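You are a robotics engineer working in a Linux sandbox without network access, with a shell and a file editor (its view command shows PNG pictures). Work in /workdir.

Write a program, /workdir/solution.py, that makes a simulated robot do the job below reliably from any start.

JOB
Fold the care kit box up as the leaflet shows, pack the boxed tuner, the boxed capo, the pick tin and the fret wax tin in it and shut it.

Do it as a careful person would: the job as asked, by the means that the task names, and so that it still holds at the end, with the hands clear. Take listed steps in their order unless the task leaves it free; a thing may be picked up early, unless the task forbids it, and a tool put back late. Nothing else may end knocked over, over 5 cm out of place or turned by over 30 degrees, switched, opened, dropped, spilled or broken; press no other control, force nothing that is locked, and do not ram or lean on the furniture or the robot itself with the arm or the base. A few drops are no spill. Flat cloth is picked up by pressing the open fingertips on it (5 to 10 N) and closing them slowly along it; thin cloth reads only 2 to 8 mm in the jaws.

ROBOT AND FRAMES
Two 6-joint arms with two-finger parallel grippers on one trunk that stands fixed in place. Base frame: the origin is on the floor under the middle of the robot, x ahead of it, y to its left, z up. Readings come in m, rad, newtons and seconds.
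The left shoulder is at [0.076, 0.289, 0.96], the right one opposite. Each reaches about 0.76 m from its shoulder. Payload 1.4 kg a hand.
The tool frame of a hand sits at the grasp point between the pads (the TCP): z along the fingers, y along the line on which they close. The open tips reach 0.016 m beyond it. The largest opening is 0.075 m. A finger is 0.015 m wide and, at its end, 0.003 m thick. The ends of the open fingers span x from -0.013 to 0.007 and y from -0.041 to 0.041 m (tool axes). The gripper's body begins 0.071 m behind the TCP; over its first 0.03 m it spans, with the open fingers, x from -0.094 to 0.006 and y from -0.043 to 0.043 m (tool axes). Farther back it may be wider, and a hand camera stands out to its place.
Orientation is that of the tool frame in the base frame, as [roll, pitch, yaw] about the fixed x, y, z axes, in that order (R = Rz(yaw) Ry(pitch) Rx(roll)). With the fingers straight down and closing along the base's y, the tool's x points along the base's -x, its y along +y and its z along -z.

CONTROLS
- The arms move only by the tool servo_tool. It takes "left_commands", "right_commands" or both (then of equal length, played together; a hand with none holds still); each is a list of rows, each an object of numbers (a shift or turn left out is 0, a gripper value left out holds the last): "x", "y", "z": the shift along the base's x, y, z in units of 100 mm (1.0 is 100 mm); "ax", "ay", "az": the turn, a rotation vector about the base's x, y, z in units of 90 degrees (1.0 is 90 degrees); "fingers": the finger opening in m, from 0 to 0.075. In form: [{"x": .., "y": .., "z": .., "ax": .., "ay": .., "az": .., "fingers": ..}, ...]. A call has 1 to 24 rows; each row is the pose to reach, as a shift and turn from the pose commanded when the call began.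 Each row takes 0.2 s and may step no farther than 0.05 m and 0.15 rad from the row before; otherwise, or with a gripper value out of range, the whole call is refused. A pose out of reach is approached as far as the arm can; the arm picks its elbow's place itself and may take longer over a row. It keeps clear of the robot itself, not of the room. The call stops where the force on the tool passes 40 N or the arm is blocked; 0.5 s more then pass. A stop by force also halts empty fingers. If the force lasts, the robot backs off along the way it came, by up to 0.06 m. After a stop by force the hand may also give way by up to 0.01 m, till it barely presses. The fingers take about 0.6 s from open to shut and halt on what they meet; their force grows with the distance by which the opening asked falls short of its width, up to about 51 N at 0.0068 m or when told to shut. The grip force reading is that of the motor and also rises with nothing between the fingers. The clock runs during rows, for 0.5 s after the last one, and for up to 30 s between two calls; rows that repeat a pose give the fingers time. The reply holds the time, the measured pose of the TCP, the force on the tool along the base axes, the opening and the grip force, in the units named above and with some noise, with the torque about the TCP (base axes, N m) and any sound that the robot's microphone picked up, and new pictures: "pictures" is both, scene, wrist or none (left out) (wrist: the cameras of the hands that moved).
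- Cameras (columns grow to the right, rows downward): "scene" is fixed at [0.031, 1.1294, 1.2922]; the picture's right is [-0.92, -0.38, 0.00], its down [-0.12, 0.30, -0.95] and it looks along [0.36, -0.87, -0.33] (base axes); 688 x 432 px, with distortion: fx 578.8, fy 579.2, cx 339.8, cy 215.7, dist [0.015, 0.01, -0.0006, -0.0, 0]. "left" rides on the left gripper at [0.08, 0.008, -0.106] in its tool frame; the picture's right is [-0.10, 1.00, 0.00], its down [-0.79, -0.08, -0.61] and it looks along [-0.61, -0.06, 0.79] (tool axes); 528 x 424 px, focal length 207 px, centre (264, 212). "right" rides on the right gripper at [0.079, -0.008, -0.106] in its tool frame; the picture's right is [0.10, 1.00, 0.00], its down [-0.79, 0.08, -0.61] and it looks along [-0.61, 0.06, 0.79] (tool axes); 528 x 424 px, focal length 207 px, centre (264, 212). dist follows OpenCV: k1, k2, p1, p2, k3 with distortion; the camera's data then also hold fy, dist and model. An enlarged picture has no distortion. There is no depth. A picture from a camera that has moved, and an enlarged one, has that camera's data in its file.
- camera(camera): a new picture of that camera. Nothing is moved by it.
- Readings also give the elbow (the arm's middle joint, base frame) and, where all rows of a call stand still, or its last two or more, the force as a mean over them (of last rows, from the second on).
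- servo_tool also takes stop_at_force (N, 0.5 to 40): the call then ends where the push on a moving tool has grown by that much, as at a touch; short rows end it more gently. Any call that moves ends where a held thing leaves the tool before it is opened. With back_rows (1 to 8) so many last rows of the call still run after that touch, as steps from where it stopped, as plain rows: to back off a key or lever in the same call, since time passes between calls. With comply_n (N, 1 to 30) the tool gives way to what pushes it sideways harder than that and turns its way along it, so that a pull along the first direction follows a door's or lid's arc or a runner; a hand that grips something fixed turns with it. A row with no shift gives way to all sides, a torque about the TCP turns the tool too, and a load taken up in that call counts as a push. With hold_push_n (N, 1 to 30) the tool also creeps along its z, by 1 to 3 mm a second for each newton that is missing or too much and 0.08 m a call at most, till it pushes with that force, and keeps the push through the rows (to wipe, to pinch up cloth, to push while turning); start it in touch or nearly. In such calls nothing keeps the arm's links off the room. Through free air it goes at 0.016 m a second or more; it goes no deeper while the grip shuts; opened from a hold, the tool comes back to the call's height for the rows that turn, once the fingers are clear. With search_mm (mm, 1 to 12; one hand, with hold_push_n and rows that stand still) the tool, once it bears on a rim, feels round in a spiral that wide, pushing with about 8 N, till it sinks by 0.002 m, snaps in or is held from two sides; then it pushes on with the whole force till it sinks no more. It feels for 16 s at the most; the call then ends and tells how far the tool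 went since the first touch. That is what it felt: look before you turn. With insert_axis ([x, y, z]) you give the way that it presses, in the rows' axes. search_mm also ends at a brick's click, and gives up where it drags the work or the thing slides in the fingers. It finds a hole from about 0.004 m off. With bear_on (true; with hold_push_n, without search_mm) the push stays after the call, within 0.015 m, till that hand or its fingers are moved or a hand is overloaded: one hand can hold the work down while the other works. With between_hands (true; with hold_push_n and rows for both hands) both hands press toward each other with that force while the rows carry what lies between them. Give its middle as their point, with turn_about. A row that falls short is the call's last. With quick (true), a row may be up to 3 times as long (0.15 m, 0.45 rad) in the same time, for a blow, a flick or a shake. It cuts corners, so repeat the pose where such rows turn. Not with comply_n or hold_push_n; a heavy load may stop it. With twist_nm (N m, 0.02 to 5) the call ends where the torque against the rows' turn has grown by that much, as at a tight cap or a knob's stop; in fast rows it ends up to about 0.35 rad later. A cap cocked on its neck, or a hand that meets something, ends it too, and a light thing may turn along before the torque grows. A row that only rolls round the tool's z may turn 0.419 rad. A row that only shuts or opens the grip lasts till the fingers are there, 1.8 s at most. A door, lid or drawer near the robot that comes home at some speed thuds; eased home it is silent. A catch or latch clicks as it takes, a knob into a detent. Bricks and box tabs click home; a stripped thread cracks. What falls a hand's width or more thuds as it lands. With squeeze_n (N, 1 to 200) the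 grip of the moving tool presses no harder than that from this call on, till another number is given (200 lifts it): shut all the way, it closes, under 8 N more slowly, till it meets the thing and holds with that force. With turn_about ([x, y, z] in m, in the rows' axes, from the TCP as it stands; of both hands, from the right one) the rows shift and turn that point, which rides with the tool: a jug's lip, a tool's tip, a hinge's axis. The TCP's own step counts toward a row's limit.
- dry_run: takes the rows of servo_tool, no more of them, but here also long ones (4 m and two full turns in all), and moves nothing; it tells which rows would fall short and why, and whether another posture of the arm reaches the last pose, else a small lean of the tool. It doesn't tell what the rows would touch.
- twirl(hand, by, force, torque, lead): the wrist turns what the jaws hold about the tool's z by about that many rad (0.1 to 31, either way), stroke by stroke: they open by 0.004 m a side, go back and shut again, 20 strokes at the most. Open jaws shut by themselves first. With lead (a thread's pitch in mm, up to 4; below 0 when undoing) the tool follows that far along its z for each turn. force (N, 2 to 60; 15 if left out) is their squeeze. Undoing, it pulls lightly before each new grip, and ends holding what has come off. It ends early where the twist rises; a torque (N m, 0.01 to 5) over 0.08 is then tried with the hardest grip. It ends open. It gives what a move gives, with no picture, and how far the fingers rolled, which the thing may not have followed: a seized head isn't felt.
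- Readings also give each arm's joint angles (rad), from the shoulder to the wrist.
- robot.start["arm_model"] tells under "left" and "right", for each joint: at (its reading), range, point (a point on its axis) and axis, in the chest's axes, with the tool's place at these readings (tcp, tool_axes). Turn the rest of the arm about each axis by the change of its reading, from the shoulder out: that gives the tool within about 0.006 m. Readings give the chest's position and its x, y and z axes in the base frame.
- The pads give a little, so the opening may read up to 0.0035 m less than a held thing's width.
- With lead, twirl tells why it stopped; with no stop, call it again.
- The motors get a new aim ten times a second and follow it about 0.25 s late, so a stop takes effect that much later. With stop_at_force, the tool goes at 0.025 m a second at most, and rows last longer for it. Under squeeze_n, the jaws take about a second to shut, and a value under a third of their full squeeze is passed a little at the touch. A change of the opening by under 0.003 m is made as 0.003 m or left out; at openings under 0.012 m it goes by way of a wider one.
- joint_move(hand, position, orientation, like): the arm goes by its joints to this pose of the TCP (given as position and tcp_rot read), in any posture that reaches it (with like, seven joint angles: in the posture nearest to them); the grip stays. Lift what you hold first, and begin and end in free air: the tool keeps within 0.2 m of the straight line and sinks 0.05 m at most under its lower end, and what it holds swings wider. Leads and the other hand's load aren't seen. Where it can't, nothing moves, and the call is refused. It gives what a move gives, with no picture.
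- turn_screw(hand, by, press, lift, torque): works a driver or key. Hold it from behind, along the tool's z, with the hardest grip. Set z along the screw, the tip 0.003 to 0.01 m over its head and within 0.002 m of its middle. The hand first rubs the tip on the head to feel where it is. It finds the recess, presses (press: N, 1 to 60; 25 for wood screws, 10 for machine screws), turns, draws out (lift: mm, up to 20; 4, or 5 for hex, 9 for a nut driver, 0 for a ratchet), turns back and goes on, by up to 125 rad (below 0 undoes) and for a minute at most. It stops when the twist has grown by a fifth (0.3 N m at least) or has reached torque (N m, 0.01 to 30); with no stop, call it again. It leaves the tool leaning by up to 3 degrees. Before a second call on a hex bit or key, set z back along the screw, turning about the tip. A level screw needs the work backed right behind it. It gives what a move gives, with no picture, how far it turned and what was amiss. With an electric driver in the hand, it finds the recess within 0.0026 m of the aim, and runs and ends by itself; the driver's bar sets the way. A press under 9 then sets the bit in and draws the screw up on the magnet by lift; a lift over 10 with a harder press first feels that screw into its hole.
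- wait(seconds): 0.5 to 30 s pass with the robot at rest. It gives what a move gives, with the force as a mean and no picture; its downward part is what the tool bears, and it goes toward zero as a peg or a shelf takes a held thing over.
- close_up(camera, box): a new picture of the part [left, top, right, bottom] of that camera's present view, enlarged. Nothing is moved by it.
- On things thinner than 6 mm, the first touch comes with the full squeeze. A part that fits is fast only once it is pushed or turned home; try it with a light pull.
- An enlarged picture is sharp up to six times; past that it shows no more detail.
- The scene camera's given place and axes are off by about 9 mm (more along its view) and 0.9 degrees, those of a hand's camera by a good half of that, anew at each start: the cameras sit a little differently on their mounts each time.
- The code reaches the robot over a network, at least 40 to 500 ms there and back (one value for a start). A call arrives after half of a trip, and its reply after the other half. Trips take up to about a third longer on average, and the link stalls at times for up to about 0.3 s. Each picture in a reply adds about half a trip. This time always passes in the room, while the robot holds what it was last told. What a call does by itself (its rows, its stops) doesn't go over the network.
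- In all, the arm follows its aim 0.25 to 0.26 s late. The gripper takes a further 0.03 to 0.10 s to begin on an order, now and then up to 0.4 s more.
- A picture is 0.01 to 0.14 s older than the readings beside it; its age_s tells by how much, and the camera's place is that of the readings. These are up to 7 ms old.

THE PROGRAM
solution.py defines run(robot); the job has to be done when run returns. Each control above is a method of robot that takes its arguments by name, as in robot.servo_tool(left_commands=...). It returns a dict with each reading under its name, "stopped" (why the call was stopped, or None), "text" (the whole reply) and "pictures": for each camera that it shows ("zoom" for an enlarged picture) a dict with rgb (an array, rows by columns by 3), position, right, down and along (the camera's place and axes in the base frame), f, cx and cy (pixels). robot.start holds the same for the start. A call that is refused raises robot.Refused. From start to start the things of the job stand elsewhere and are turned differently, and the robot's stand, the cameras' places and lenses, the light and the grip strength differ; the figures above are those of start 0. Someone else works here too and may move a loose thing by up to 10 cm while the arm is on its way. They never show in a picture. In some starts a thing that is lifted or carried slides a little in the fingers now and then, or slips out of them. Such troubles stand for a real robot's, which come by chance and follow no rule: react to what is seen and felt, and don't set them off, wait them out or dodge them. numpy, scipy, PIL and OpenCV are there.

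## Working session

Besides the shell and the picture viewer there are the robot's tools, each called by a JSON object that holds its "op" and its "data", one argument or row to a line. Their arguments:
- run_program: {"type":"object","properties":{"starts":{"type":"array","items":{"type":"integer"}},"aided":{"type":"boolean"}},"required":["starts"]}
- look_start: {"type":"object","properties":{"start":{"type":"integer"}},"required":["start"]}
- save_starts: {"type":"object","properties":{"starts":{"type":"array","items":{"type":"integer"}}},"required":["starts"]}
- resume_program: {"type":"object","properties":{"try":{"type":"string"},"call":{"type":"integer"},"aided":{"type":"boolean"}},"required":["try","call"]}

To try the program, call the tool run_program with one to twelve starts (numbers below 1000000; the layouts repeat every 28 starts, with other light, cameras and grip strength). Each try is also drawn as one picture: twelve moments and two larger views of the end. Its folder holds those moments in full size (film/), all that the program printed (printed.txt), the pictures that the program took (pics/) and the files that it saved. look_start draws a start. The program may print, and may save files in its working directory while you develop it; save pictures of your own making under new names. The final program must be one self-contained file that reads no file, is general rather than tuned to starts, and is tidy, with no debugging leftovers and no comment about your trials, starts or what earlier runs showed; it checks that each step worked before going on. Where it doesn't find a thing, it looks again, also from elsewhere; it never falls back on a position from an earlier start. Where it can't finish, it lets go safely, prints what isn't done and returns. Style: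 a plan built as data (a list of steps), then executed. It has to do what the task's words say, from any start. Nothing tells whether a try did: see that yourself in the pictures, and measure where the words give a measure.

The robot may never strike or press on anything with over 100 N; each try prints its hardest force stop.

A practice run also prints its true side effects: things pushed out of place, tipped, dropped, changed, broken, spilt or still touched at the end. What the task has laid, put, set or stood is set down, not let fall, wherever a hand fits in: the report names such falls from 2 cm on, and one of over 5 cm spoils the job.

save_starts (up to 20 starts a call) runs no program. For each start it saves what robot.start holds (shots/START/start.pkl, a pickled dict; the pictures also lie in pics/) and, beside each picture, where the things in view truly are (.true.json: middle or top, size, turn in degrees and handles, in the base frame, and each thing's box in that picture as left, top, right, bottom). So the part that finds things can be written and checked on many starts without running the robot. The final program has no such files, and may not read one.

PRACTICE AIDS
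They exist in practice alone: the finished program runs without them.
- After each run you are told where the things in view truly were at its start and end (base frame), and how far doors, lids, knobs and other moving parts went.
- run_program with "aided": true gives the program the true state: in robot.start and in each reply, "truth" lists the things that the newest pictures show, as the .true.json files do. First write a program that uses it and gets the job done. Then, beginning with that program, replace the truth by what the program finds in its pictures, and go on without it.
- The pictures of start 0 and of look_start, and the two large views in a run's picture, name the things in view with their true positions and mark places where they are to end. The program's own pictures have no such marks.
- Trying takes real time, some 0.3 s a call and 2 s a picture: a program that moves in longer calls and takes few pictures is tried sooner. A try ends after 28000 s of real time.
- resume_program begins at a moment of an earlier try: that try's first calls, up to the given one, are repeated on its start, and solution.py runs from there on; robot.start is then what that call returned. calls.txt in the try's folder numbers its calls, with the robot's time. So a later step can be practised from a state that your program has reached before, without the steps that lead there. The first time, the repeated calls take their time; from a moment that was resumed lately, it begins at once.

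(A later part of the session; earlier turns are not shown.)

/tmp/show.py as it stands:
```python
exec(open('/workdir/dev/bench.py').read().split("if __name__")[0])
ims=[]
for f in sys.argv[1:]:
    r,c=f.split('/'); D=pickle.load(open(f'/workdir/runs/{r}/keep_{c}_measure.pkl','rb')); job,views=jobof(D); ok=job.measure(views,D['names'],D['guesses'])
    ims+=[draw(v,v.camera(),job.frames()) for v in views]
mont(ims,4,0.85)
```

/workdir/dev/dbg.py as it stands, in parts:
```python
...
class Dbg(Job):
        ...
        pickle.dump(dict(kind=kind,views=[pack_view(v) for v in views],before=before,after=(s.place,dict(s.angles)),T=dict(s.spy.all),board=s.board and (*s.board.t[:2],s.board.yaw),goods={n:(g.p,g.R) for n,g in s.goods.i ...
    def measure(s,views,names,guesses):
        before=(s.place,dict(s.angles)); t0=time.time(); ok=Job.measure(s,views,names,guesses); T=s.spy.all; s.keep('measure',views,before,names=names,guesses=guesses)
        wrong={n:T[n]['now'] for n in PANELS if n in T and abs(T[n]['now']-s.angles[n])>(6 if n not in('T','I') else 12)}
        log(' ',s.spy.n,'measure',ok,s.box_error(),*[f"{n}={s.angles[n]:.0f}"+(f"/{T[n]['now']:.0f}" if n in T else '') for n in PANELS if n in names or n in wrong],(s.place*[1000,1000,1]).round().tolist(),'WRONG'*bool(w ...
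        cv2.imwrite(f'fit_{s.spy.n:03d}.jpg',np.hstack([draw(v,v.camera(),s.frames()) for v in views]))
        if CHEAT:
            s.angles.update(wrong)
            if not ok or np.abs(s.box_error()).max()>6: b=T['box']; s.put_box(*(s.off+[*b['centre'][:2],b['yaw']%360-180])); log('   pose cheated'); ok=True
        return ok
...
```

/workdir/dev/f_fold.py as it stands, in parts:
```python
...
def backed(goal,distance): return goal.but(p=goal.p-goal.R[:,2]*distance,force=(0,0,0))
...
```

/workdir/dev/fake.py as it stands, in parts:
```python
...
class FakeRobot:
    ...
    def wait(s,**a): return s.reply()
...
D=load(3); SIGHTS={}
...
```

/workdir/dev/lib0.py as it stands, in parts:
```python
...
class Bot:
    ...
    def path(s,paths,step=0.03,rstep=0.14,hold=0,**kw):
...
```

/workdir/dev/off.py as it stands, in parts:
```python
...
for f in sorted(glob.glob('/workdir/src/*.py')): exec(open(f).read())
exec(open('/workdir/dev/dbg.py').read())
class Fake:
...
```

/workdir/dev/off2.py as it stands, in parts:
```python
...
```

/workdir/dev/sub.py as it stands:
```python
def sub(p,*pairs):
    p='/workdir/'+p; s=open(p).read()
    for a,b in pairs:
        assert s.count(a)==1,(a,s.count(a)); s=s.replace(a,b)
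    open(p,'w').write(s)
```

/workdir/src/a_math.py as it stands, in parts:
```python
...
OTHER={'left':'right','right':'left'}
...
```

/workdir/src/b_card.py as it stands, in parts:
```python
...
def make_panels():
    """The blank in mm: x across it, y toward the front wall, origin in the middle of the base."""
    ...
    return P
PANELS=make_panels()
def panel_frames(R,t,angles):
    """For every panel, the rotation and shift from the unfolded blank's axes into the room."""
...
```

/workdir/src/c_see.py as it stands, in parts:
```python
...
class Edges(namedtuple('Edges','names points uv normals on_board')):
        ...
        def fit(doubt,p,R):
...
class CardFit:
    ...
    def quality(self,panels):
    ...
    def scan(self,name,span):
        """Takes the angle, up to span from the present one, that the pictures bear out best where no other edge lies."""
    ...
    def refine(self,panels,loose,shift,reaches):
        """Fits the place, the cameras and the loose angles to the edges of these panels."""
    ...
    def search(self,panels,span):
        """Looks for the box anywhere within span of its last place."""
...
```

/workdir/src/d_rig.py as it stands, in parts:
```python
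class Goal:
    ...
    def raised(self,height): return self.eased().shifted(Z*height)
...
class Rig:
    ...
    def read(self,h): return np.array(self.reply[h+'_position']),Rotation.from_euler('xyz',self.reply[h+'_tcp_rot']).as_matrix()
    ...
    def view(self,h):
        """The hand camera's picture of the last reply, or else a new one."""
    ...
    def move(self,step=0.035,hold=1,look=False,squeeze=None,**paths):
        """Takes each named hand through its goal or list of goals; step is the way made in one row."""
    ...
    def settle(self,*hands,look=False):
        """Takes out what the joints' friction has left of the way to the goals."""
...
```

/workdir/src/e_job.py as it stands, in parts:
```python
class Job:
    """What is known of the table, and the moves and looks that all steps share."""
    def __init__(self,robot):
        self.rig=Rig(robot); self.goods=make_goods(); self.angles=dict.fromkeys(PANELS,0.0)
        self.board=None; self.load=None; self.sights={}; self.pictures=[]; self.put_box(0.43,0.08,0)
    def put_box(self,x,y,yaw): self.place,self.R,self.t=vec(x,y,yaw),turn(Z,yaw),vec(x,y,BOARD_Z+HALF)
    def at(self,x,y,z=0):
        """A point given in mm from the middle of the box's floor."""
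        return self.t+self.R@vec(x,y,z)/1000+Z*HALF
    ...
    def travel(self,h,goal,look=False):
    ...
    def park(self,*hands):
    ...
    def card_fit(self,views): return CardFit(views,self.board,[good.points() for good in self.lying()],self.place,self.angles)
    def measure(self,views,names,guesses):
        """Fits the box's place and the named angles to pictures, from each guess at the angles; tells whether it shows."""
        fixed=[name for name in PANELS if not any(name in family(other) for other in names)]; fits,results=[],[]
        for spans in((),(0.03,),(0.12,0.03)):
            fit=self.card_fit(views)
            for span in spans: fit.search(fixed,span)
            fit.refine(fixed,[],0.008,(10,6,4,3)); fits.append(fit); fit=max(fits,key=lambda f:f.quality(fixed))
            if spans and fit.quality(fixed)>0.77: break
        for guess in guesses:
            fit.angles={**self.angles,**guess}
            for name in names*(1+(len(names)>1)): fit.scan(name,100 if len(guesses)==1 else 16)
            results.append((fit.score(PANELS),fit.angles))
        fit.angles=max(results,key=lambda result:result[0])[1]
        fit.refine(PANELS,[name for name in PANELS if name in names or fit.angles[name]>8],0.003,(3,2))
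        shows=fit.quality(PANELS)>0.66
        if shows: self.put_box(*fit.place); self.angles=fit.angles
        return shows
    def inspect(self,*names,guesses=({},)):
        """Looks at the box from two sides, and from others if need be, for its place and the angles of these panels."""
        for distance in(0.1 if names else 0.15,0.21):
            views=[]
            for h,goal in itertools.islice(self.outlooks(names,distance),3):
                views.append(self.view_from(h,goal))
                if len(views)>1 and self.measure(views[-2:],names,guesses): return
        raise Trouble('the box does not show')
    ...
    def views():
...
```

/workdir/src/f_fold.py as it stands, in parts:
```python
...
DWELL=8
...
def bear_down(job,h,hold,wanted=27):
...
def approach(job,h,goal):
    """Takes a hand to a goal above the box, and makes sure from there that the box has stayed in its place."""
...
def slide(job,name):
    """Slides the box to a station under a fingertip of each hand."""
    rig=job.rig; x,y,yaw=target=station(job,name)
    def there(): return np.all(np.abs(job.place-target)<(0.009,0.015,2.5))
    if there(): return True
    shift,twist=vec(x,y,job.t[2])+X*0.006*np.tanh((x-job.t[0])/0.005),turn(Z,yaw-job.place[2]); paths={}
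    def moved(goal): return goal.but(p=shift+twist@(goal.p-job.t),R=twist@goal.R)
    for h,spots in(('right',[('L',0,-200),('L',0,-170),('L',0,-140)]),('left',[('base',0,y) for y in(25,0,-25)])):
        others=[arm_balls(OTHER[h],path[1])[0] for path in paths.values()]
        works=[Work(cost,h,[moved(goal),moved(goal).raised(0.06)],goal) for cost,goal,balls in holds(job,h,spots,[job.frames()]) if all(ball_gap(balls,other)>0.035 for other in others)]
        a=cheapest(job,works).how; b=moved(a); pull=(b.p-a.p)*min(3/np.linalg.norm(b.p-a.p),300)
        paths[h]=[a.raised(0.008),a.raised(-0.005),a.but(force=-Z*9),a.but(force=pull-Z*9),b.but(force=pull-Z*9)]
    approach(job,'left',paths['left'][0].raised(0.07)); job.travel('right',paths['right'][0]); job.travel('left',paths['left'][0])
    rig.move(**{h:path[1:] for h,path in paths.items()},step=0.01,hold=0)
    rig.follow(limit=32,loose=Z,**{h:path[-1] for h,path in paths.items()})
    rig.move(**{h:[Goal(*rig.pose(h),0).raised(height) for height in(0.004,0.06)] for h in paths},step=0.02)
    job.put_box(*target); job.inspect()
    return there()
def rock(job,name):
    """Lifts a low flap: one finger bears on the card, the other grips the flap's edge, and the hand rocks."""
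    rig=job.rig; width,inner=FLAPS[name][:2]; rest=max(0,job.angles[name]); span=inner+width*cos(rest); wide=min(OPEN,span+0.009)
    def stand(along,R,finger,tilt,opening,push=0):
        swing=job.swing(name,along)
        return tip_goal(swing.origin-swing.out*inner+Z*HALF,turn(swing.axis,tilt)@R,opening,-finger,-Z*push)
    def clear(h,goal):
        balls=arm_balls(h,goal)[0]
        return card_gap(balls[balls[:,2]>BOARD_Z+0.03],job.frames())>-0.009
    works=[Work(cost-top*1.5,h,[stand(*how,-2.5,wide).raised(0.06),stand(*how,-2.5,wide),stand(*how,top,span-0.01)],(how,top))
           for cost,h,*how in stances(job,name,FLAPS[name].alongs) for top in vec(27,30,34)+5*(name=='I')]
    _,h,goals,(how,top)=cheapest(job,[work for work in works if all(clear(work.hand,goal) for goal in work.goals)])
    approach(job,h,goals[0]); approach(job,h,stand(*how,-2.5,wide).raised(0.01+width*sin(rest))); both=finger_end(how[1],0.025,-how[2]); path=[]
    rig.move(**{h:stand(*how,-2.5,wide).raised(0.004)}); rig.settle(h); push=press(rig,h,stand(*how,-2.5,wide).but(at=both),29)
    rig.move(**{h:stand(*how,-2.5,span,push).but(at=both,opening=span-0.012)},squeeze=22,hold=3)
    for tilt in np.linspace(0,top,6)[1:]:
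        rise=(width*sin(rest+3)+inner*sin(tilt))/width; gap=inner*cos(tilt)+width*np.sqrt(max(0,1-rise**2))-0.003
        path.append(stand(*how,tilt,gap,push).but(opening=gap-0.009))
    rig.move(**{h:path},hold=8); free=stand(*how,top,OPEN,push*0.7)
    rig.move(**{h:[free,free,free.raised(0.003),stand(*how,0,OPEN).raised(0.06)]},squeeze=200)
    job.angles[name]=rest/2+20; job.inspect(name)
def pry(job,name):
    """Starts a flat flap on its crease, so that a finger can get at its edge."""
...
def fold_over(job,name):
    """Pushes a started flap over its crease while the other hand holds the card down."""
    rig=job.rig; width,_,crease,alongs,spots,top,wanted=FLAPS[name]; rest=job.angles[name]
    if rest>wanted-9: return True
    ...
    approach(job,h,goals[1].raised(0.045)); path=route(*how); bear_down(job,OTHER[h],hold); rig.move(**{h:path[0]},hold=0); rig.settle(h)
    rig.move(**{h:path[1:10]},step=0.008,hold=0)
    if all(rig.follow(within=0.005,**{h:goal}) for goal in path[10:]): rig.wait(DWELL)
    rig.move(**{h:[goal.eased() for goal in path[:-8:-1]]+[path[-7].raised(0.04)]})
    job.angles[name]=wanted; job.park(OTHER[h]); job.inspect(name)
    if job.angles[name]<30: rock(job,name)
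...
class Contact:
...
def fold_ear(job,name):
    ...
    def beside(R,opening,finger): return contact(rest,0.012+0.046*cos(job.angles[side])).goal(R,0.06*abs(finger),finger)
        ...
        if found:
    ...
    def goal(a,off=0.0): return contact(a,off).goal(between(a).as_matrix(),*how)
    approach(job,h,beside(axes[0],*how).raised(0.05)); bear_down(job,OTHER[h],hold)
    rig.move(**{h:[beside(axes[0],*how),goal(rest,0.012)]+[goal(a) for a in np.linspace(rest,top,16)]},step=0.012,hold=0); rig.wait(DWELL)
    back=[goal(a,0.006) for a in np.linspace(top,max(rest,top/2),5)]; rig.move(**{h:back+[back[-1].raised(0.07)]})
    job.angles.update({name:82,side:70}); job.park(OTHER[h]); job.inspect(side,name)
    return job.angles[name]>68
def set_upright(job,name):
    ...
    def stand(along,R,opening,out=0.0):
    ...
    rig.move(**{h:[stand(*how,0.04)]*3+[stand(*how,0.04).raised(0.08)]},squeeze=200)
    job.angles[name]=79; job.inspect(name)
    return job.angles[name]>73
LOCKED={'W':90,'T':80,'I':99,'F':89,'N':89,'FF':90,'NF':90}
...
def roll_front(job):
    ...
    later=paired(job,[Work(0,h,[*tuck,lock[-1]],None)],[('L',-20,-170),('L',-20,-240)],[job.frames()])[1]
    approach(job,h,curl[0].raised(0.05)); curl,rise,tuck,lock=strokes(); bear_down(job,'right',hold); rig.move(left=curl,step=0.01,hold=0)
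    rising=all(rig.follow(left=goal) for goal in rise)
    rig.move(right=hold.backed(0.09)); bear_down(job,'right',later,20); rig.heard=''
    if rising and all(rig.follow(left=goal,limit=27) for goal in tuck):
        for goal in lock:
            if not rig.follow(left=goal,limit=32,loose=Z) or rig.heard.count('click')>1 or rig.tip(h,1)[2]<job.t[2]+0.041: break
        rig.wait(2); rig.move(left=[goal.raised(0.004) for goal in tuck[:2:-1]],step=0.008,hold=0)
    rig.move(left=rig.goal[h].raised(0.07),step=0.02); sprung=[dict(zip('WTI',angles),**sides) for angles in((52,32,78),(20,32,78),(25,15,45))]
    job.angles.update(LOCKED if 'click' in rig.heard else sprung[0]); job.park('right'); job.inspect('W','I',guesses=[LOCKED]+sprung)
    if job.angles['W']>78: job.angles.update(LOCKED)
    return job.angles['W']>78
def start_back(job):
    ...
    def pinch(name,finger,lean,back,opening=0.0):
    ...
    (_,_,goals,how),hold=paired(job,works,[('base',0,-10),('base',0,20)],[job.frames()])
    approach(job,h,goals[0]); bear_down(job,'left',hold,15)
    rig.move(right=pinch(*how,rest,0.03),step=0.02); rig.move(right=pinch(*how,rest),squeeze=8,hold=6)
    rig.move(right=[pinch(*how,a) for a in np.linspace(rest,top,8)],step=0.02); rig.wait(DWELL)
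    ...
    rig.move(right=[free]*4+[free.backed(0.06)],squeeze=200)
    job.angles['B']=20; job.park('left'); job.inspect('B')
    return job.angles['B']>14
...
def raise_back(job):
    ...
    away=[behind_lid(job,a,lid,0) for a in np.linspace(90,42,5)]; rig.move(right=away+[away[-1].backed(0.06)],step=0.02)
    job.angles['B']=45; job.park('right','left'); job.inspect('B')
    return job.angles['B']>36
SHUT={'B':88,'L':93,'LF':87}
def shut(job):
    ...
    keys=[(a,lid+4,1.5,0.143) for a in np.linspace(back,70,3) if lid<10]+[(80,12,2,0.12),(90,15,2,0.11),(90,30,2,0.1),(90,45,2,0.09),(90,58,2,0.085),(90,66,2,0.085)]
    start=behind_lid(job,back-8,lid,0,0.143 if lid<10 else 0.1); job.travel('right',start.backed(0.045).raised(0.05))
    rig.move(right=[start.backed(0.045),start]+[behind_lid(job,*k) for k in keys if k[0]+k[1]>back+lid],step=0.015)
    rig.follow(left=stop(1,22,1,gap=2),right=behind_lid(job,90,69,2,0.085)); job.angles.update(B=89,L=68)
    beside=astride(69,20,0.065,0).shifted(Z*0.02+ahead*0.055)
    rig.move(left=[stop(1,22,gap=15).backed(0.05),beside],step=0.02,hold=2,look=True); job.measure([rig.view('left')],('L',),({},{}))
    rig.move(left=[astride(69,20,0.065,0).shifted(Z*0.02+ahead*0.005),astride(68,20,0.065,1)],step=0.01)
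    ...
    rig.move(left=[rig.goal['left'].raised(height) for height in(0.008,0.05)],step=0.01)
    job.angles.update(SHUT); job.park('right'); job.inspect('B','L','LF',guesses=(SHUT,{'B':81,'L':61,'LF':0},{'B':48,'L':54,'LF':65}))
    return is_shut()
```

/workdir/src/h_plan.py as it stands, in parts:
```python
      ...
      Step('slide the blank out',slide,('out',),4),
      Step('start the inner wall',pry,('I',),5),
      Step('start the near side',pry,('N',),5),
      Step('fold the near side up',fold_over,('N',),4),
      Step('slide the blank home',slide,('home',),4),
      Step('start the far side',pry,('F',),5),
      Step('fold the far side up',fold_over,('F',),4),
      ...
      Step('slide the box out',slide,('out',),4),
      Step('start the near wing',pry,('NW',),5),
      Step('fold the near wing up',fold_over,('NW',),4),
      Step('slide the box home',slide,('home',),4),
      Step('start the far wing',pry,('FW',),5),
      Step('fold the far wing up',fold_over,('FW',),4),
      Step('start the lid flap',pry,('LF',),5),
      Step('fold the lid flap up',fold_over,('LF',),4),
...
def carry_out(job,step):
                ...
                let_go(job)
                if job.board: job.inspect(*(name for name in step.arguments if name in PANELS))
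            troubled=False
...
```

{"op": "resume_program", "data": {
  "try": "081_start3",
  "call": 296,
  "aided": true
}}

```text
start 3: the program ran to its end; ended at 1079 s after 141 calls; force stops 0; side effects: none; picture: runs/087_start3/film.png
truly, at the start (base frame, m): care kit box middle [0.392, 0.229, 0.754], turned 166.0 degrees; boxed tuner middle [0.483, 0.494, 0.764], turned -18.0 degrees; care kit box inside top [0.392, 0.227, 0.756], turned 166.0 degrees; boxed capo middle [0.207, 0.461, 0.762], turned 57.0 degrees; pick tin middle [0.43, -0.187, 0.761], turned -108.0 degrees; fret wax tin middle [0.479, -0.267, 0.762], turned 76.0 degrees; care kit box right front ear middle [0.31, 0.355, 0.754], turned to -0.0 degrees (shut 90.0, open 0.0); care kit box right side middle [0.285, 0.256, 0.754], turned to -0.0 degrees (shut 90.0, open 0.0); care kit box front wall middle [0.417, 0.326, 0.754], turned to -0.0 degrees (shut 90.0, open 0.0); care kit box wall top middle [0.424, 0.353, 0.754], turned to 0.0 degrees (shut 90.0, open 0.0); care kit box right back ear middle [0.26, 0.159, 0.754], turned to 0.0 degrees (shut 90.0, open 0.0); care kit box inner wall middle [0.43, 0.379, 0.754], turned to 0.0 degrees (shut 90.0, open 0.0); care kit box back wall middle [0.367, 0.131, 0.754], turned to -0.0 degrees (shut 90.0, open 0.0); packing board middle [0.359, 0.115, 0.746], turned -89.0 degrees; care kit box left front ear middle [0.524, 0.301, 0.754], turned to -0.0 degrees (shut 90.0, open 0.0); care kit box left side middle [0.499, 0.201, 0.754], turned to -0.0 degrees (shut 90.0, open 0.0)
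truly, at the end (base frame, m): care kit box middle [0.378, 0.066, 0.755], turned 178.0 degrees; boxed tuner middle [0.483, 0.494, 0.764], turned -18.0 degrees; care kit box inside top [0.378, 0.064, 0.756], turned 178.0 degrees; boxed capo middle [0.208, 0.462, 0.762], turned 57.0 degrees; pick tin middle [0.435, -0.336, 0.748], turned -124.0 degrees; fret wax tin middle [0.354, -0.333, 0.749], turned 76.0 degrees; care kit box lid flap middle [0.368, -0.221, 0.755], turned to 0.1 degrees (shut 90.0, open 0.0); teal t-shirt middle [0.558, -0.531, 0.772], its own corners (two of the hem, then the upper outer ends) [[0.479, -0.535, 0.741], [0.551, -0.527, 0.741], [0.607, -0.629, 0.741], [0.503, -0.454, 0.741]], the middle of its top edge [0.642, -0.553, 0.745], 20% lying open; care kit box wall top middle [0.38, 0.139, 0.803], turned to 82.1 degrees (shut 90.0, open 0.0); care kit box front wall middle [0.38, 0.142, 0.779], turned to 89.5 degrees (shut 90.0, open 0.0); care kit box inner wall middle [0.38, 0.135, 0.78], turned to 96.9 degrees (shut 90.0, open 0.0); care kit box lid middle [0.371, -0.131, 0.754], turned to 0.0 degrees (shut 90.0, open 0.0); care kit box right lid wing middle [0.271, -0.13, 0.755], turned to 0.3 degrees (shut 90.0, open 0.0); packing board middle [0.359, 0.115, 0.746], turned -89.0 degrees; care kit box left lid wing middle [0.472, -0.137, 0.755], turned to 0.2 degrees (shut 90.0, open 0.0); care kit box right side middle [0.291, 0.069, 0.779], turned to 89.8 degrees (shut 90.0, open 0.0)
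truly, parts that move: care kit box right front ear turns from 90 (shut) to 0 (open) degrees: -0 at the start, -0 to 94.2 on the way, 89.6 at the end; care kit box right side turns from 90 (shut) to 0 (open) degrees: -0 at the start, -0 to 89.8 on the way, 89.8 at the end; care kit box front wall turns from 90 (shut) to 0 (open) degrees: -0 at the start, -0 to 90.7 on the way, 89.5 at the end; care kit box wall top turns from 90 (shut) to 0 (open) degrees: 0 at the start, 0 to 83.5 on the way, 82.1 at the end; care kit box right back ear turns from 90 (shut) to 0 (open) degrees: 0 at the start, 0 to 85.9 on the way, 83.8 at the end; care kit box inner wall turns from 90 (shut) to 0 (open) degrees: 0 at the start, 0 to 135.8 on the way, 96.9 at the end; care kit box back wall turns from 90 (shut) to 0 (open) degrees: -0 at the start, -1.8 to 0.1 on the way, -0.1 at the end; care kit box left front ear turns from 90 (shut) to 0 (open) degrees: -0 at the start, -0 to 94.2 on the way, 89.6 at the end
steps 17 calls 433 144s ['roll the front wall over x2']
```

```bash
cd /workdir && ./lg 087 | sed -n '9,52p'
```

```text
   f 322 l True W=76 T=12 I=96 N=82 NF=87 want [-20.  54.  52.] is [-17.  53.  52.] [-0.  1. 12.] [373.  63.] -180.0
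   f 328 l True W=78 T=11 I=104 N=85 NF=88 want [-20.  51.  49.] is [-21.  52.  47.] [-1.  1.  7.] [372.  62.] 180.0
   f 333 l True W=59 T=7 I=104 N=85 NF=84 want [-20.  48.  47.] is [-20.  59.  49.] [-3.  0.  2.] [372.  62.] 180.0
   f 337 l True W=60 T=6 I=96 N=85 NF=84 want [-20.  46.  45.] is [-18.  47.  44.] [ 2. -2.  0.] [372.  62.] 180.0
   f 339 l True W=54 T=4 I=88 N=85 NF=84 want [-20.  44.  41.] is [-22.  43.  40.] [ 2. -4.  0.] [372.  62.] 180.0
   f 343 l True W=46 T=6 I=95 N=85 NF=84 want [-20.  47.  34.] is [-19.  49.  34.] [ 0. -1.  2.] [373.  62.] 180.0
   f 348 l True W=39 T=1 I=61 N=85 NF=84 want [-20.  52.  28.] is [-20.  49.  27.] [ 2. -3. -2.] [373.  62.] 180.0
   f 351 l True W=39 T=1 I=61 N=85 NF=84 want [37. 79. 56.] is [35. 78. 52.] [ 3. -3. -2.] [373.  62.] 180.0
   f 354 l True W=39 T=1 I=61 N=85 NF=84 want [37. 79. 54.] is [36. 77. 46.] [-1.  0.  2.] [373.  62.] 180.0
  362 measure True [4, 0, 0] W=37/39 T=18/1 I=47/61 [377.0, 69.0, 1.0] WRONG
   f 371 l True W=48 T=2 I=66 N=80 NF=84 want [-20. 103.  66.] is [-22. 101.  68.] [-1.  2.  2.] [375.  64.] 180.0
   f 374 l True W=61 T=2 I=72 N=80 NF=84 want [-20.  82.  72.] is [-19.  81.  71.] [ 2. -1.  1.] [375.  64.] 180.0
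   f 377 l True W=72 T=3 I=75 N=79 NF=85 want [-20.  63.  70.] is [-19.  65.  69.] [-3.  3.  0.] [375.  65.] 180.0
   f 379 l True W=74 T=5 I=88 N=79 NF=86 want [-20.  57.  62.] is [-19.  59.  61.] [-3.  4.  3.] [375.  65.] 180.0
   f 381 l True W=79 T=7 I=95 N=80 NF=91 want [-20.  54.  52.] is [-19.  54.  54.] [1. 0. 7.] [375.  65.] 180.0
   f 388 l True W=81 T=7 I=100 N=83 NF=94 want [-20.  51.  49.] is [-21.  50.  50.] [-1.  0.  9.] [374.  63.] 179.0
   f 393 l True W=82 T=8 I=105 N=84 NF=88 want [-20.  48.  47.] is [-22.  49.  46.] [ 1. -2.  1.] [374.  63.] 179.0
   f 397 l True W=82 T=7 I=106 N=84 NF=88 want [-20.  46.  45.] is [-20.  47.  46.] [ 1. -4.  4.] [374.  63.] 179.0
   f 399 l True W=84 T=8 I=109 N=84 NF=89 want [-20.  44.  41.] is [-21.  45.  41.] [ 0. -5.  2.] [374.  63.] 179.0
   f 401 l True W=86 T=8 I=117 N=84 NF=89 want [-20.  47.  34.] is [-20.  46.  34.] [-3. -5.  4.] [374.  63.] 179.0
   f 403 l True W=89 T=8 I=130 N=84 NF=90 want [-20.  52.  28.] is [-18.  51.  27.] [-1. -4.  0.] [374.  64.] 179.0
   f 408 l True W=90 T=10 I=136 N=84 NF=90 want [37. 79. 56.] is [39. 78. 57.] [-1. -2.  2.] [374.  64.] 179.0
   f 410 l True W=90 T=12 I=136 N=84 NF=90 want [37. 79. 54.] is [36. 76. 53.] [ 0. -8.  4.] [374.  64.] 179.0
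   f 415 l True W=90 T=18 I=135 N=84 NF=90 want [37. 79. 54.] is [36. 76. 52.] [-7. -7. 16.] [375.  64.] 179.0
   f 417 l True W=90 T=24 I=134 N=84 NF=90 want [37. 78. 54.] is [34. 76. 50.] [-5. -9. 18.] [375.  64.] 179.0
   f 419 l True W=91 T=34 I=130 N=84 NF=90 want [37. 77. 53.] is [34. 76. 50.] [ -9. -10.  24.] [375.  65.] 179.0
   f 421 l True W=91 T=46 I=126 N=84 NF=90 want [37. 76. 52.] is [38. 75. 48.] [-10.  -9.  24.] [377.  66.] 178.0
   f 423 l True W=90 T=63 I=116 N=84 NF=90 want [37. 74. 50.] is [39. 74. 46.] [-9. -8. 24.] [378.  66.] 178.0
  >> 424 heard click, click
   f 425 l True W=90 T=82 I=98 N=84 NF=90 want [37. 73. 49.] is [38. 71. 43.] [-1. -7. 26.] [378.  66.] 178.0
  433 measure True [3, 3, 1] W=92/90 I=101/97 [381.0, 75.0, -1.0] 
```

```bash
cd /workdir && python3 - <<'E'
import re
exec(open('/workdir/dev/sub.py').read())
s=open('/workdir/src/f_fold.py').read(); old=re.search(r'TUCK=.*',s).group(0)
sub('src/f_fold.py',
(old,"""TUCK=[(82,12,97,5,-6),(87,12,99,5,-10),(90,12,104,5,-12),(91,12,117,5,-14),(91,12,120,5,-20,-25),(91,12,120,5,-25,-48),
      *((91,12,120,5,-28,-68,0.013*k) for k in range(6)),(91,12,122,5,-28,-58,0.065),(91,12,129,5,-28,-60,0.065)]"""),
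("for goal in tuck[:2:-1]]","for goal in tuck[:-3:-1]]"))
E
./mk "CHEAT=False" 081_start3 "16:STOP=17;FWATCH='W T I N NF';first_try(16,LOCK=LOCK[:2])" 
```

```text
resume 081_start3 call 296
```

{"op": "resume_program", "data": {
  "try": "081_start3",
  "call": 296,
  "aided": true
}}

```text
start 3: the program ran to its end; ended at 1242 s after 268 calls; force stops 0; side effects: none; picture: runs/088_start3/film.png
truly, at the start (base frame, m): care kit box middle [0.392, 0.229, 0.754], turned 166.0 degrees; boxed tuner middle [0.483, 0.494, 0.764], turned -18.0 degrees; care kit box inside top [0.392, 0.227, 0.756], turned 166.0 degrees; boxed capo middle [0.207, 0.461, 0.762], turned 57.0 degrees; pick tin middle [0.43, -0.187, 0.761], turned -108.0 degrees; fret wax tin middle [0.479, -0.267, 0.762], turned 76.0 degrees; care kit box right front ear middle [0.31, 0.355, 0.754], turned to -0.0 degrees (shut 90.0, open 0.0); care kit box right side middle [0.285, 0.256, 0.754], turned to -0.0 degrees (shut 90.0, open 0.0); care kit box front wall middle [0.417, 0.326, 0.754], turned to -0.0 degrees (shut 90.0, open 0.0); care kit box wall top middle [0.424, 0.353, 0.754], turned to 0.0 degrees (shut 90.0, open 0.0); care kit box right back ear middle [0.26, 0.159, 0.754], turned to 0.0 degrees (shut 90.0, open 0.0); care kit box inner wall middle [0.43, 0.379, 0.754], turned to 0.0 degrees (shut 90.0, open 0.0); care kit box back wall middle [0.367, 0.131, 0.754], turned to -0.0 degrees (shut 90.0, open 0.0); packing board middle [0.359, 0.115, 0.746], turned -89.0 degrees; care kit box left front ear middle [0.524, 0.301, 0.754], turned to -0.0 degrees (shut 90.0, open 0.0); care kit box left side middle [0.499, 0.201, 0.754], turned to -0.0 degrees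 (shut 90.0, open 0.0)
truly, at the end (base frame, m): care kit box middle [0.385, 0.074, 0.755], turned 177.0 degrees; boxed tuner middle [0.484, 0.495, 0.764], turned -18.0 degrees; care kit box inside top [0.385, 0.072, 0.756], turned 177.0 degrees; boxed capo middle [0.208, 0.462, 0.762], turned 57.0 degrees; pick tin middle [0.435, -0.336, 0.748], turned -124.0 degrees; fret wax tin middle [0.354, -0.333, 0.749], turned 76.0 degrees; care kit box lid flap middle [0.371, -0.213, 0.755], turned to 0.2 degrees (shut 90.0, open 0.0); teal t-shirt middle [0.558, -0.531, 0.772], its own corners (two of the hem, then the upper outer ends) [[0.479, -0.535, 0.741], [0.551, -0.527, 0.741], [0.607, -0.629, 0.741], [0.503, -0.454, 0.741]], the middle of its top edge [0.642, -0.553, 0.745], 20% lying open; care kit box wall top middle [0.388, 0.147, 0.803], turned to 85.0 degrees (shut 90.0, open 0.0); care kit box front wall middle [0.388, 0.151, 0.779], turned to 89.4 degrees (shut 90.0, open 0.0); care kit box inner wall middle [0.388, 0.144, 0.779], turned to 94.1 degrees (shut 90.0, open 0.0); care kit box lid middle [0.376, -0.122, 0.754], turned to 0.0 degrees (shut 90.0, open 0.0); packing board middle [0.359, 0.116, 0.746], turned -89.0 degrees; care kit box right lid wing middle [0.275, -0.12, 0.755], turned to 0.3 degrees (shut 90.0, open 0.0); care kit box left lid wing middle [0.476, -0.13, 0.755], turned to 0.2 degrees (shut 90.0, open 0.0); care kit box right side middle [0.298, 0.078, 0.779], turned to 89.1 degrees (shut 90.0, open 0.0)
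truly, parts that move: care kit box right front ear turns from 90 (shut) to 0 (open) degrees: -0 at the start, -0 to 114.7 on the way, 89.6 at the end; care kit box right side turns from 90 (shut) to 0 (open) degrees: -0 at the start, -0 to 91.7 on the way, 89.1 at the end; care kit box front wall turns from 90 (shut) to 0 (open) degrees: -0 at the start, -0 to 90.7 on the way, 89.4 at the end; care kit box wall top turns from 90 (shut) to 0 (open) degrees: 0 at the start, 0 to 86.5 on the way, 85 at the end; care kit box right back ear turns from 90 (shut) to 0 (open) degrees: 0 at the start, 0 to 85.9 on the way, 81.4 at the end; care kit box inner wall turns from 90 (shut) to 0 (open) degrees: 0 at the start, 0 to 139.7 on the way, 94.1 at the end; care kit box back wall turns from 90 (shut) to 0 (open) degrees: -0 at the start, -0.6 to 0.1 on the way, -0 at the end; care kit box left front ear turns from 90 (shut) to 0 (open) degrees: -0 at the start, -0 to 114.7 on the way, 89.6 at the end
steps 17 calls 559 301s ['roll the front wall over x3']
```

```bash
cd /workdir && ./lg 088 | sed -n '9,62p' | sed 's/want//; s/\[3[0-9][0-9]\. .*//'
```

```text
   f 320 l True W=75 T=12 I=97 N=82 NF=87  [-20.  54.  52.] is [-18.  53.  52.] [ 2. -0. 10.] 
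   f 329 l True W=80 T=9 I=107 N=86 NF=88  [-20.  50.  48.] is [-19.  52.  47.] [ 5. -2.  2.] 
   f 331 l True W=83 T=8 I=105 N=84 NF=90  [-20.  46.  45.] is [-20.  47.  47.] [-3.  3.  3.] 
   f 333 l True W=86 T=9 I=112 N=85 NF=89  [-20.  44.  40.] is [-20.  46.  41.] [-3.  4.  5.] 
   f 335 l True W=89 T=9 I=124 N=86 NF=90  [-20.  48.  33.] is [-20.  48.  34.] [-2.  1.  5.] 
   f 340 l True W=88 T=8 I=124 N=86 NF=89  [-20.  49.  32.] is [-22.  47.  32.] [-0. -2.  2.] 
   f 343 l True W=89 T=8 I=127 N=86 NF=90  [-20.  49.  32.] is [-22.  48.  31.] [-1. -3.  1.] 
   f 345 l True W=89 T=8 I=127 N=87 NF=90  [-20.  49.  32.] is [-21.  48.  31.] [ 0. -5. -1.] 
   f 347 l True W=89 T=7 I=126 N=87 NF=89  [-20.  49.  32.] is [-19.  49.  32.] [ 0. -5. -2.] 
   f 349 l True W=88 T=7 I=127 N=87 NF=89  [-20.  49.  32.] is [-18.  48.  32.] [-1. -4. -2.] 
   f 351 l True W=88 T=8 I=127 N=87 NF=89  [-20.  49.  32.] is [-19.  48.  32.] [-2. -3. -1.] 
   f 353 l True W=88 T=8 I=127 N=87 NF=89  [-20.  49.  32.] is [-20.  48.  31.] [-2. -3. -1.] 
   f 355 l True W=88 T=7 I=126 N=87 NF=89  [-20.  49.  32.] is [-20.  49.  32.] [-2. -2. -1.] 
   f 358 l True W=87 T=7 I=125 N=88 NF=89  [-20.  49.  31.] is [-18.  50.  33.] [-3. -0.  4.] 
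   f 360 l True W=90 T=8 I=136 N=88 NF=90  [-20.  52.  28.] is [-18.  53.  28.] [ 2. -6.  1.] 
   f 363 l True W=90 T=10 I=137 N=89 NF=90  [37. 79. 56.] is [38. 76. 54.] [-2. -1.  3.] 
   f 368 l True W=90 T=14 I=137 N=89 NF=90  [37. 79. 54.] is [38. 76. 52.] [-5. -8. 11.] 
  376 measure True [4, 1, 1] W=47/52 T=28/1 I=63/82 [378.0, 71.0, 0.0] WRONG
   f 386 l True W=62 T=2 I=88 N=80 NF=85  [-20.  75.  65.] is [-20.  74.  65.] [-3.  0.  2.] 
   f 388 l True W=69 T=2 I=94 N=80 NF=85  [-20.  59.  62.] is [-20.  61.  61.] [-4.  2.  0.] 
   f 390 l True W=71 T=3 I=98 N=80 NF=85  [-20.  56.  59.] is [-19.  57.  58.] [-4.  3.  2.] 
   f 393 l True W=77 T=4 I=108 N=84 NF=88  [-20.  53.  49.] is [-19.  52.  49.] [ 0. -1.  7.] 
   f 402 l True W=76 T=4 I=109 N=85 NF=88  [-20.  50.  48.] is [-20.  51.  49.] [-3.  3.  2.] 
   f 404 l True W=81 T=4 I=108 N=85 NF=92  [-20.  46.  45.] is [-20.  45.  46.] [-3.  4.  4.] 
   f 406 l True W=83 T=4 I=114 N=86 NF=89  [-20.  44.  40.] is [-20.  45.  40.] [-4.  3.  4.] 
   f 408 l True W=86 T=5 I=121 N=87 NF=89  [-20.  48.  33.] is [-20.  46.  34.] [-4.  2.  3.] 
   f 410 l True W=87 T=6 I=128 N=88 NF=89  [-20.  49.  32.] is [-21.  48.  29.] [ 4. -5.  0.] 
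   f 415 l True W=85 T=5 I=123 N=88 NF=89  [-20.  49.  32.] is [-19.  48.  34.] [-3.  2.  2.] 
   f 417 l True W=86 T=6 I=124 N=88 NF=89  [-20.  49.  32.] is [-20.  49.  32.] [ 1. -6.  1.] 
   f 419 l True W=85 T=6 I=125 N=89 NF=89  [-20.  49.  32.] is [-19.  48.  31.] [-1. -1. -1.] 
   f 421 l True W=85 T=6 I=125 N=89 NF=89  [-20.  49.  32.] is [-19.  48.  32.] [-1. -3. -1.] 
   f 423 l True W=85 T=6 I=126 N=89 NF=89  [-20.  49.  32.] is [-20.  49.  31.] [-2. -3. -2.] 
   f 425 l True W=84 T=5 I=124 N=89 NF=89  [-20.  49.  32.] is [-19.  49.  33.] [-2. -1.  0.] 
   f 427 l True W=84 T=6 I=125 N=89 NF=89  [-20.  49.  32.] is [-20.  49.  32.] [ 0. -2. -1.] 
   f 430 l True W=83 T=5 I=124 N=90 NF=89  [-20.  49.  31.] is [-18.  50.  33.] [-3.  1.  5.] 
   f 433 l True W=87 T=6 I=131 N=90 NF=89  [-20.  52.  28.] is [-18.  52.  27.] [-1. -4.  6.] 
   f 437 l True W=89 T=7 I=137 N=89 NF=90  [37. 79. 56.] is [36. 77. 53.] [-3. -9.  8.] 
   f 439 l True W=90 T=7 I=140 N=89 NF=90  [37. 79. 54.] is [37. 76. 53.] [ -6. -11.  16.] 
   f 442 l True W=90 T=10 I=140 N=90 NF=90  [37. 79. 54.] is [36. 77. 50.] [ -7. -12.  20.] 
   f 444 l True W=91 T=14 I=139 N=90 NF=90  [37. 78. 54.] is [36. 76. 50.] [-10. -10.  25.] 
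   f 446 l True W=91 T=23 I=136 N=90 NF=90  [37. 77. 53.] is [35. 76. 47.] [-10. -10.  28.] 
   f 448 l False W=91 T=36 I=130 N=90 NF=90  [37. 76. 52.] is [37. 75. 46.] [-12. -10.  30.] 
  456 measure True [4, 2, 1] W=51/52 I=78/84 [384.0, 76.0, -1.0] 
   f 465 l True W=56 T=20 I=87 N=80 NF=85  [-20.  71.  57.] is [-20.  69.  57.] [-6.  1.  1.] 
   f 467 l True W=68 T=20 I=87 N=80 NF=98  [-20.  57.  54.] is [-20.  58.  55.] [-2.  2.  6.] 
   f 469 l True W=71 T=20 I=87 N=81 NF=102  [-20.  55.  53.] is [-20.  54.  54.] [-4.  2.  6.] 
   f 474 l True W=72 T=23 I=100 N=92 NF=94  [-20.  53.  49.] is [-19.  57.  45.] [ 4. -4.  6.] 
   f 483 l True W=69 T=22 I=96 N=88 NF=88  [-20.  50.  48.] is [-22.  52.  48.] [-1.  1.  0.] 
   f 486 l True W=74 T=22 I=95 N=87 NF=93  [-20.  46.  45.] is [-20.  43.  46.] [-3.  2.  4.] 
   f 488 l True W=74 T=22 I=101 N=90 NF=89  [-20.  44.  40.] is [-20.  44.  40.] [-4.  3.  3.] 
   f 493 l True W=79 T=14 I=112 N=90 NF=89  [-20.  48.  33.] is [-20.  45.  35.] [-1. -7. 24.] 
   f 498 l True W=86 T=23 I=117 N=90 NF=89  [-20.  49.  32.] is [-18.  50.  28.] [ 0. -3. -1.] 
   f 503 l True W=84 T=23 I=111 N=89 NF=89  [-20.  49.  32.] is [-23.  53.  33.] [-1. -3.  3.] 
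   f 505 l True W=84 T=23 I=110 N=89 NF=89  [-20.  49.  32.] is [-20.  50.  32.] [ 1. -3. -1.] 
```

```bash
cd /workdir && python3 - <<'E'
import re
exec(open('/workdir/dev/sub.py').read())
sub('src/e_job.py',
("self.pictures=[]; self.put_box","self.pictures=[]; self.expect(); self.put_box"),
("    def at(self,x,y,z=0):",'''    def expect(self,names=(),*shapes):
        """Notes that these panels are about to move, and the shapes they may end in, the likeliest first."""
        self.doubt=names,shapes or({},); self.angles.update(self.doubt[1][0])
    def at(self,x,y,z=0):'''),
("""    def measure(self,views,names,guesses):
        \"\"\"Fits the box's place and the named angles to pictures, from each guess at the angles; tells whether it shows.\"\"\"
""","""    def measure(self,views):
        \"\"\"Fits the box's place and the angles that are in doubt to pictures; tells whether the box shows.\"\"\"
        names,guesses=self.doubt
"""),
("fit.scan(name,100 if len(guesses)==1 else 16)","fit.scan(name,100 if len(guesses)==1 else 20)"),
("""        fit.refine(PANELS,[name for name in PANELS if name in names or fit.angles[name]>8],0.003,(3,2))
        shows=fit.quality(PANELS)>0.66
        if shows: self.put_box(*fit.place); self.angles=fit.angles
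        return shows
    def inspect(self,*names,guesses=({},)):
        \"\"\"Looks at the box from two sides, and from others if need be, for its place and the angles of these panels.\"\"\"
""","""        loose=[name for name in PANELS if name in names or fit.angles[name]>8]; fit.refine(PANELS,loose,0.003,(3,2))
        if fit.quality(PANELS)<0.72<fit.quality(['base','B','L'])+0.1:
            for name in loose*2: fit.scan(name,30)
        if fit.quality(PANELS)<0.66: return False
        self.put_box(*fit.place); self.angles={**fit.angles,**LOCKED} if fit.angles['W']>78 else fit.angles; self.expect()
        return True
    def inspect(self):
        \"\"\"Looks at the box from two sides, and from others if need be, for its place and the angles that are in doubt.\"\"\"
        names=self.doubt[0]
"""),
("self.measure(views[-2:],names,guesses)","self.measure(views[-2:])"),
("if fit.quality(PANELS)<0.72<fit.quality(['base','B','L'])+0.1:","if placed_well and fit.quality(PANELS)<0.72:"),
("            if spans and fit.quality(fixed)>0.77: break\n","            if spans and fit.quality(fixed)>0.77: break\n        placed_well=fit.quality(fixed)>0.55\n"),
)
s=open('/workdir/src/f_fold.py').read(); locked=re.search(r'LOCKED=.*\n',s).group(0)
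sub('src/b_card.py',("PANELS=make_panels()\n","PANELS=make_panels()\n"+locked))
sub('src/f_fold.py',(locked,""),
("    rig.move(**{h:stand(*how,-2.5,wide).raised(0.004)}); rig.settle(h);","    job.expect((name,),{name:rest/2+20}); rig.move(**{h:stand(*how,-2.5,wide).raised(0.004)}); rig.settle(h);"),
("    job.angles[name]=rest/2+20; job.inspect(name)\n","    job.inspect()\n"),
("    rig.move(**{h:path[1:10]},step=0.008,hold=0)","    job.expect((name,),{name:wanted}); rig.move(**{h:path[1:10]},step=0.008,hold=0)"),
("job.angles[name]=wanted; job.park(OTHER[h]); job.inspect(name)","job.park(OTHER[h]); job.inspect()"),
("raised(0.05)); bear_down(job,OTHER[h],hold)\n    rig.move(**{h:[beside(","raised(0.05)); bear_down(job,OTHER[h],hold)\n    stroke=[beside("),
("for a in np.linspace(rest,top,16)]},step=0.012,hold=0); rig.wait(DWELL)\n","for a in np.linspace(rest,top,16)]\n    job.expect((side,name),{name:82,side:70}); rig.move(**{h:stroke},step=0.012,hold=0); rig.wait(DWELL)\n"),
("job.angles.update({name:82,side:70}); job.park(OTHER[h]); job.inspect(side,name)","job.park(OTHER[h]); job.inspect()"),
("    approach(job,h,goals[0])\n    rig.move(**{h:stand(*how,0.05,0.01)}","    approach(job,h,goals[0]); job.expect((name,),{name:79})\n    rig.move(**{h:stand(*how,0.05,0.01)}"),
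("    job.angles[name]=79; job.inspect(name)\n","    job.inspect()\n"),
("bear_down(job,'right',hold); rig.move(left=curl,step=0.01,hold=0)\n    rising=","bear_down(job,'right',hold)\n    sprung=[dict(zip('WTI',angles),**sides) for angles in((52,30,80),(46,1,72),(20,30,80),(20,5,45),now)]\n    job.expect(('W','I'),*sprung,LOCKED); rig.move(left=curl,step=0.01,hold=0); rising="),
("limit=32,loose=Z) or rig.heard","limit=36,loose=Z) or rig.heard"),
("""; sprung=[dict(zip('WTI',angles),**sides) for angles in((52,32,78),(20,32,78),(25,15,45))]
    job.angles.update(LOCKED if 'click' in rig.heard else sprung[0]); job.park('right'); job.inspect('W','I',guesses=[LOCKED]+sprung)
    if job.angles['W']>78: job.angles.update(LOCKED)
""","""
    if 'click' in rig.heard: job.expect(('W','I'),LOCKED,*sprung)
    job.park('right'); job.inspect()
"""),
("bear_down(job,'left',hold,15)\n    rig.move(right=pinch(","bear_down(job,'left',hold,15); job.expect(('B',),{'B':20})\n    rig.move(right=pinch("),
("job.angles['B']=20; job.park('left'); job.inspect('B')","job.park('left'); job.inspect()"),
("bear_down(job,'left',hold,15)\n    start=","bear_down(job,'left',hold,15); job.expect(('B',),{'B':45})\n    start="),
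("job.angles['B']=45; job.park('right','left'); job.inspect('B')","job.park('right','left'); job.inspect()"),
("job.travel('right',start.backed(0.045).raised(0.05))\n","job.travel('right',start.backed(0.045).raised(0.05))\n    sprung=[{'B':48,'L':30,'LF':rest},{'B':48,'L':54,'LF':65},{'B':81,'L':61,'LF':0},{'B':back,'L':lid,'LF':rest}]; job.expect(tuple(SHUT),*sprung,SHUT)\n"),
("job.angles.update(B=89,L=68)","job.expect(('L',),{'B':89,'L':68},{})"),
("job.measure([rig.view('left')],('L',),({},{}))","job.measure([rig.view('left')]); job.expect(tuple(SHUT),SHUT,*sprung)"),
("job.angles.update(SHUT); job.park('right'); job.inspect('B','L','LF',guesses=(SHUT,{'B':81,'L':61,'LF':0},{'B':48,'L':54,'LF':65}))","job.park('right'); job.inspect()"),
)
sub('src/h_plan.py',("job.inspect(*(name for name in step.arguments if name in PANELS))","job.inspect()"),
("pry,('I',),5","pry,('I',),7"),("pry,('N',),5","pry,('N',),7"),("pry,('F',),5","pry,('F',),7"),("pry,('NW',),5","pry,('NW',),7"),("pry,('FW',),5","pry,('FW',),7"),("pry,('LF',),5","pry,('LF',),7"))
sub('dev/dbg.py',("    def measure(s,views,names,guesses):\n        before=(s.place,dict(s.angles)); t0=time.time(); ok=Job.measure(s,views,names,guesses)","    def measure(s,views):\n        names,guesses=s.doubt; before=(s.place,dict(s.angles)); t0=time.time(); ok=Job.measure(s,views)"))
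sub('dev/bench.py',("ok=job.measure(views,D['names'],D['guesses'])","job.doubt=D['names'],D['guesses']; ok=job.measure(views)"))
E
sed -i "s/job.measure(views,D\['names'\],D\['guesses'\])/(setattr(job,'doubt',(D['names'],D['guesses'])) or job.measure(views))/" /tmp/show.py
grep -n "inspect\|measure" dev/fake.py; python3 dev/bench.py 0 1 081 086 087 088
```

```text
37:    def measure(s,*a): return True
081_start3/426  [ 1 16  1] () {'W': '46/20', 'I': '41/67', 'FF': '94/81', 'NF': '82/69', 'NB': '72/86'}
081_start3/480  [4 1 1] ('W', 'T', 'I') {'I': '23/83', 'NF': '69/84'}
081_start3/603  [3 1 1] ('W', 'T', 'I') {'W': '21/13', 'T': '0/31'}
086_start3/388  [5 1 0] ('W', 'I') {'T': '27/1', 'I': '56/73'}
086_start3/430  [5 2 1] ('W', 'I') {'T': '16/1'}
086_start3/471  [4 1 0] ('W', 'I') {'T': '29/1', 'I': '51/73'}
087_start3/362  [4 0 0] ('W', 'I') {'T': '18/1', 'I': '47/61'}
088_start3/376  [4 1 1] ('W', 'I') {'T': '28/1', 'I': '63/82'}
088_start3/559  [8 1 0] ('W', 'I') {}
131 bad 9 time 0.8 place rms [2.6 1.9 0.4]
W -0.5±2.8; T -0.6±4.6; I -1.9±4.4; B 1.3±0.2; LF -2.7±0.7; F -2.7±1.5; FF 2.3±0.9; FB -0.7±1.2; FW -1.5±1.2; N 1.1±2.4; NF 1.5±0.5; NB -2.1±1.4; NW -0.2±1.6; 
```

```bash
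cd /workdir && sed -i 's/    def measure(s,\*a): return True/    def measure(s,*a): s.expect(); return True/' dev/fake.py && sed -i 's/if fit.quality(PANELS)<0.66: return False/if fit.quality(PANELS)<0.69: return False/; s/fit.quality(PANELS)<0.72:/fit.quality(PANELS)<0.73:/' src/e_job.py && ./mk "CHEAT=False" && export OMP_NUM_THREADS=1 OPENBLAS_NUM_THREADS=1 && (python3 dev/fake.py 3 2>&1 | tail -12 & python3 dev/bench.py 0 1 081 | tail -5; wait)
```

```text
3 home [0.375 0.055 1.   ] 45s rows 4405 [' capo:lc45', ' capo:lc9', 'k tin:rc19S', 'k tin:rc2', 'tuner:lc8', 'x tin:rc3', 'x tin:rc9S']
081_start3/426  [ 1 16  1] () {'W': '46/20', 'I': '41/67', 'FF': '94/81', 'NF': '82/69', 'NB': '72/86'}
081_start3/480  [4 1 1] ('W', 'T', 'I') {'I': '23/83', 'NF': '69/84'}
081_start3/603  [3 1 1] ('W', 'T', 'I') {'W': '21/13', 'T': '0/31'}
121 bad 3 time 1.0 place rms [2.4 1.9 0.4]
W 1.6±2.8; T -0.6±4.6; I -1.1±3.6; B 1.3±0.2; LF -2.7±0.7; F -2.7±1.5; FF 2.3±0.9; FB -0.7±1.2; FW -1.5±1.2; N 1.1±2.4; NF 1.5±0.5; NB -2.1±1.4; NW -0.2±1.6; 
```

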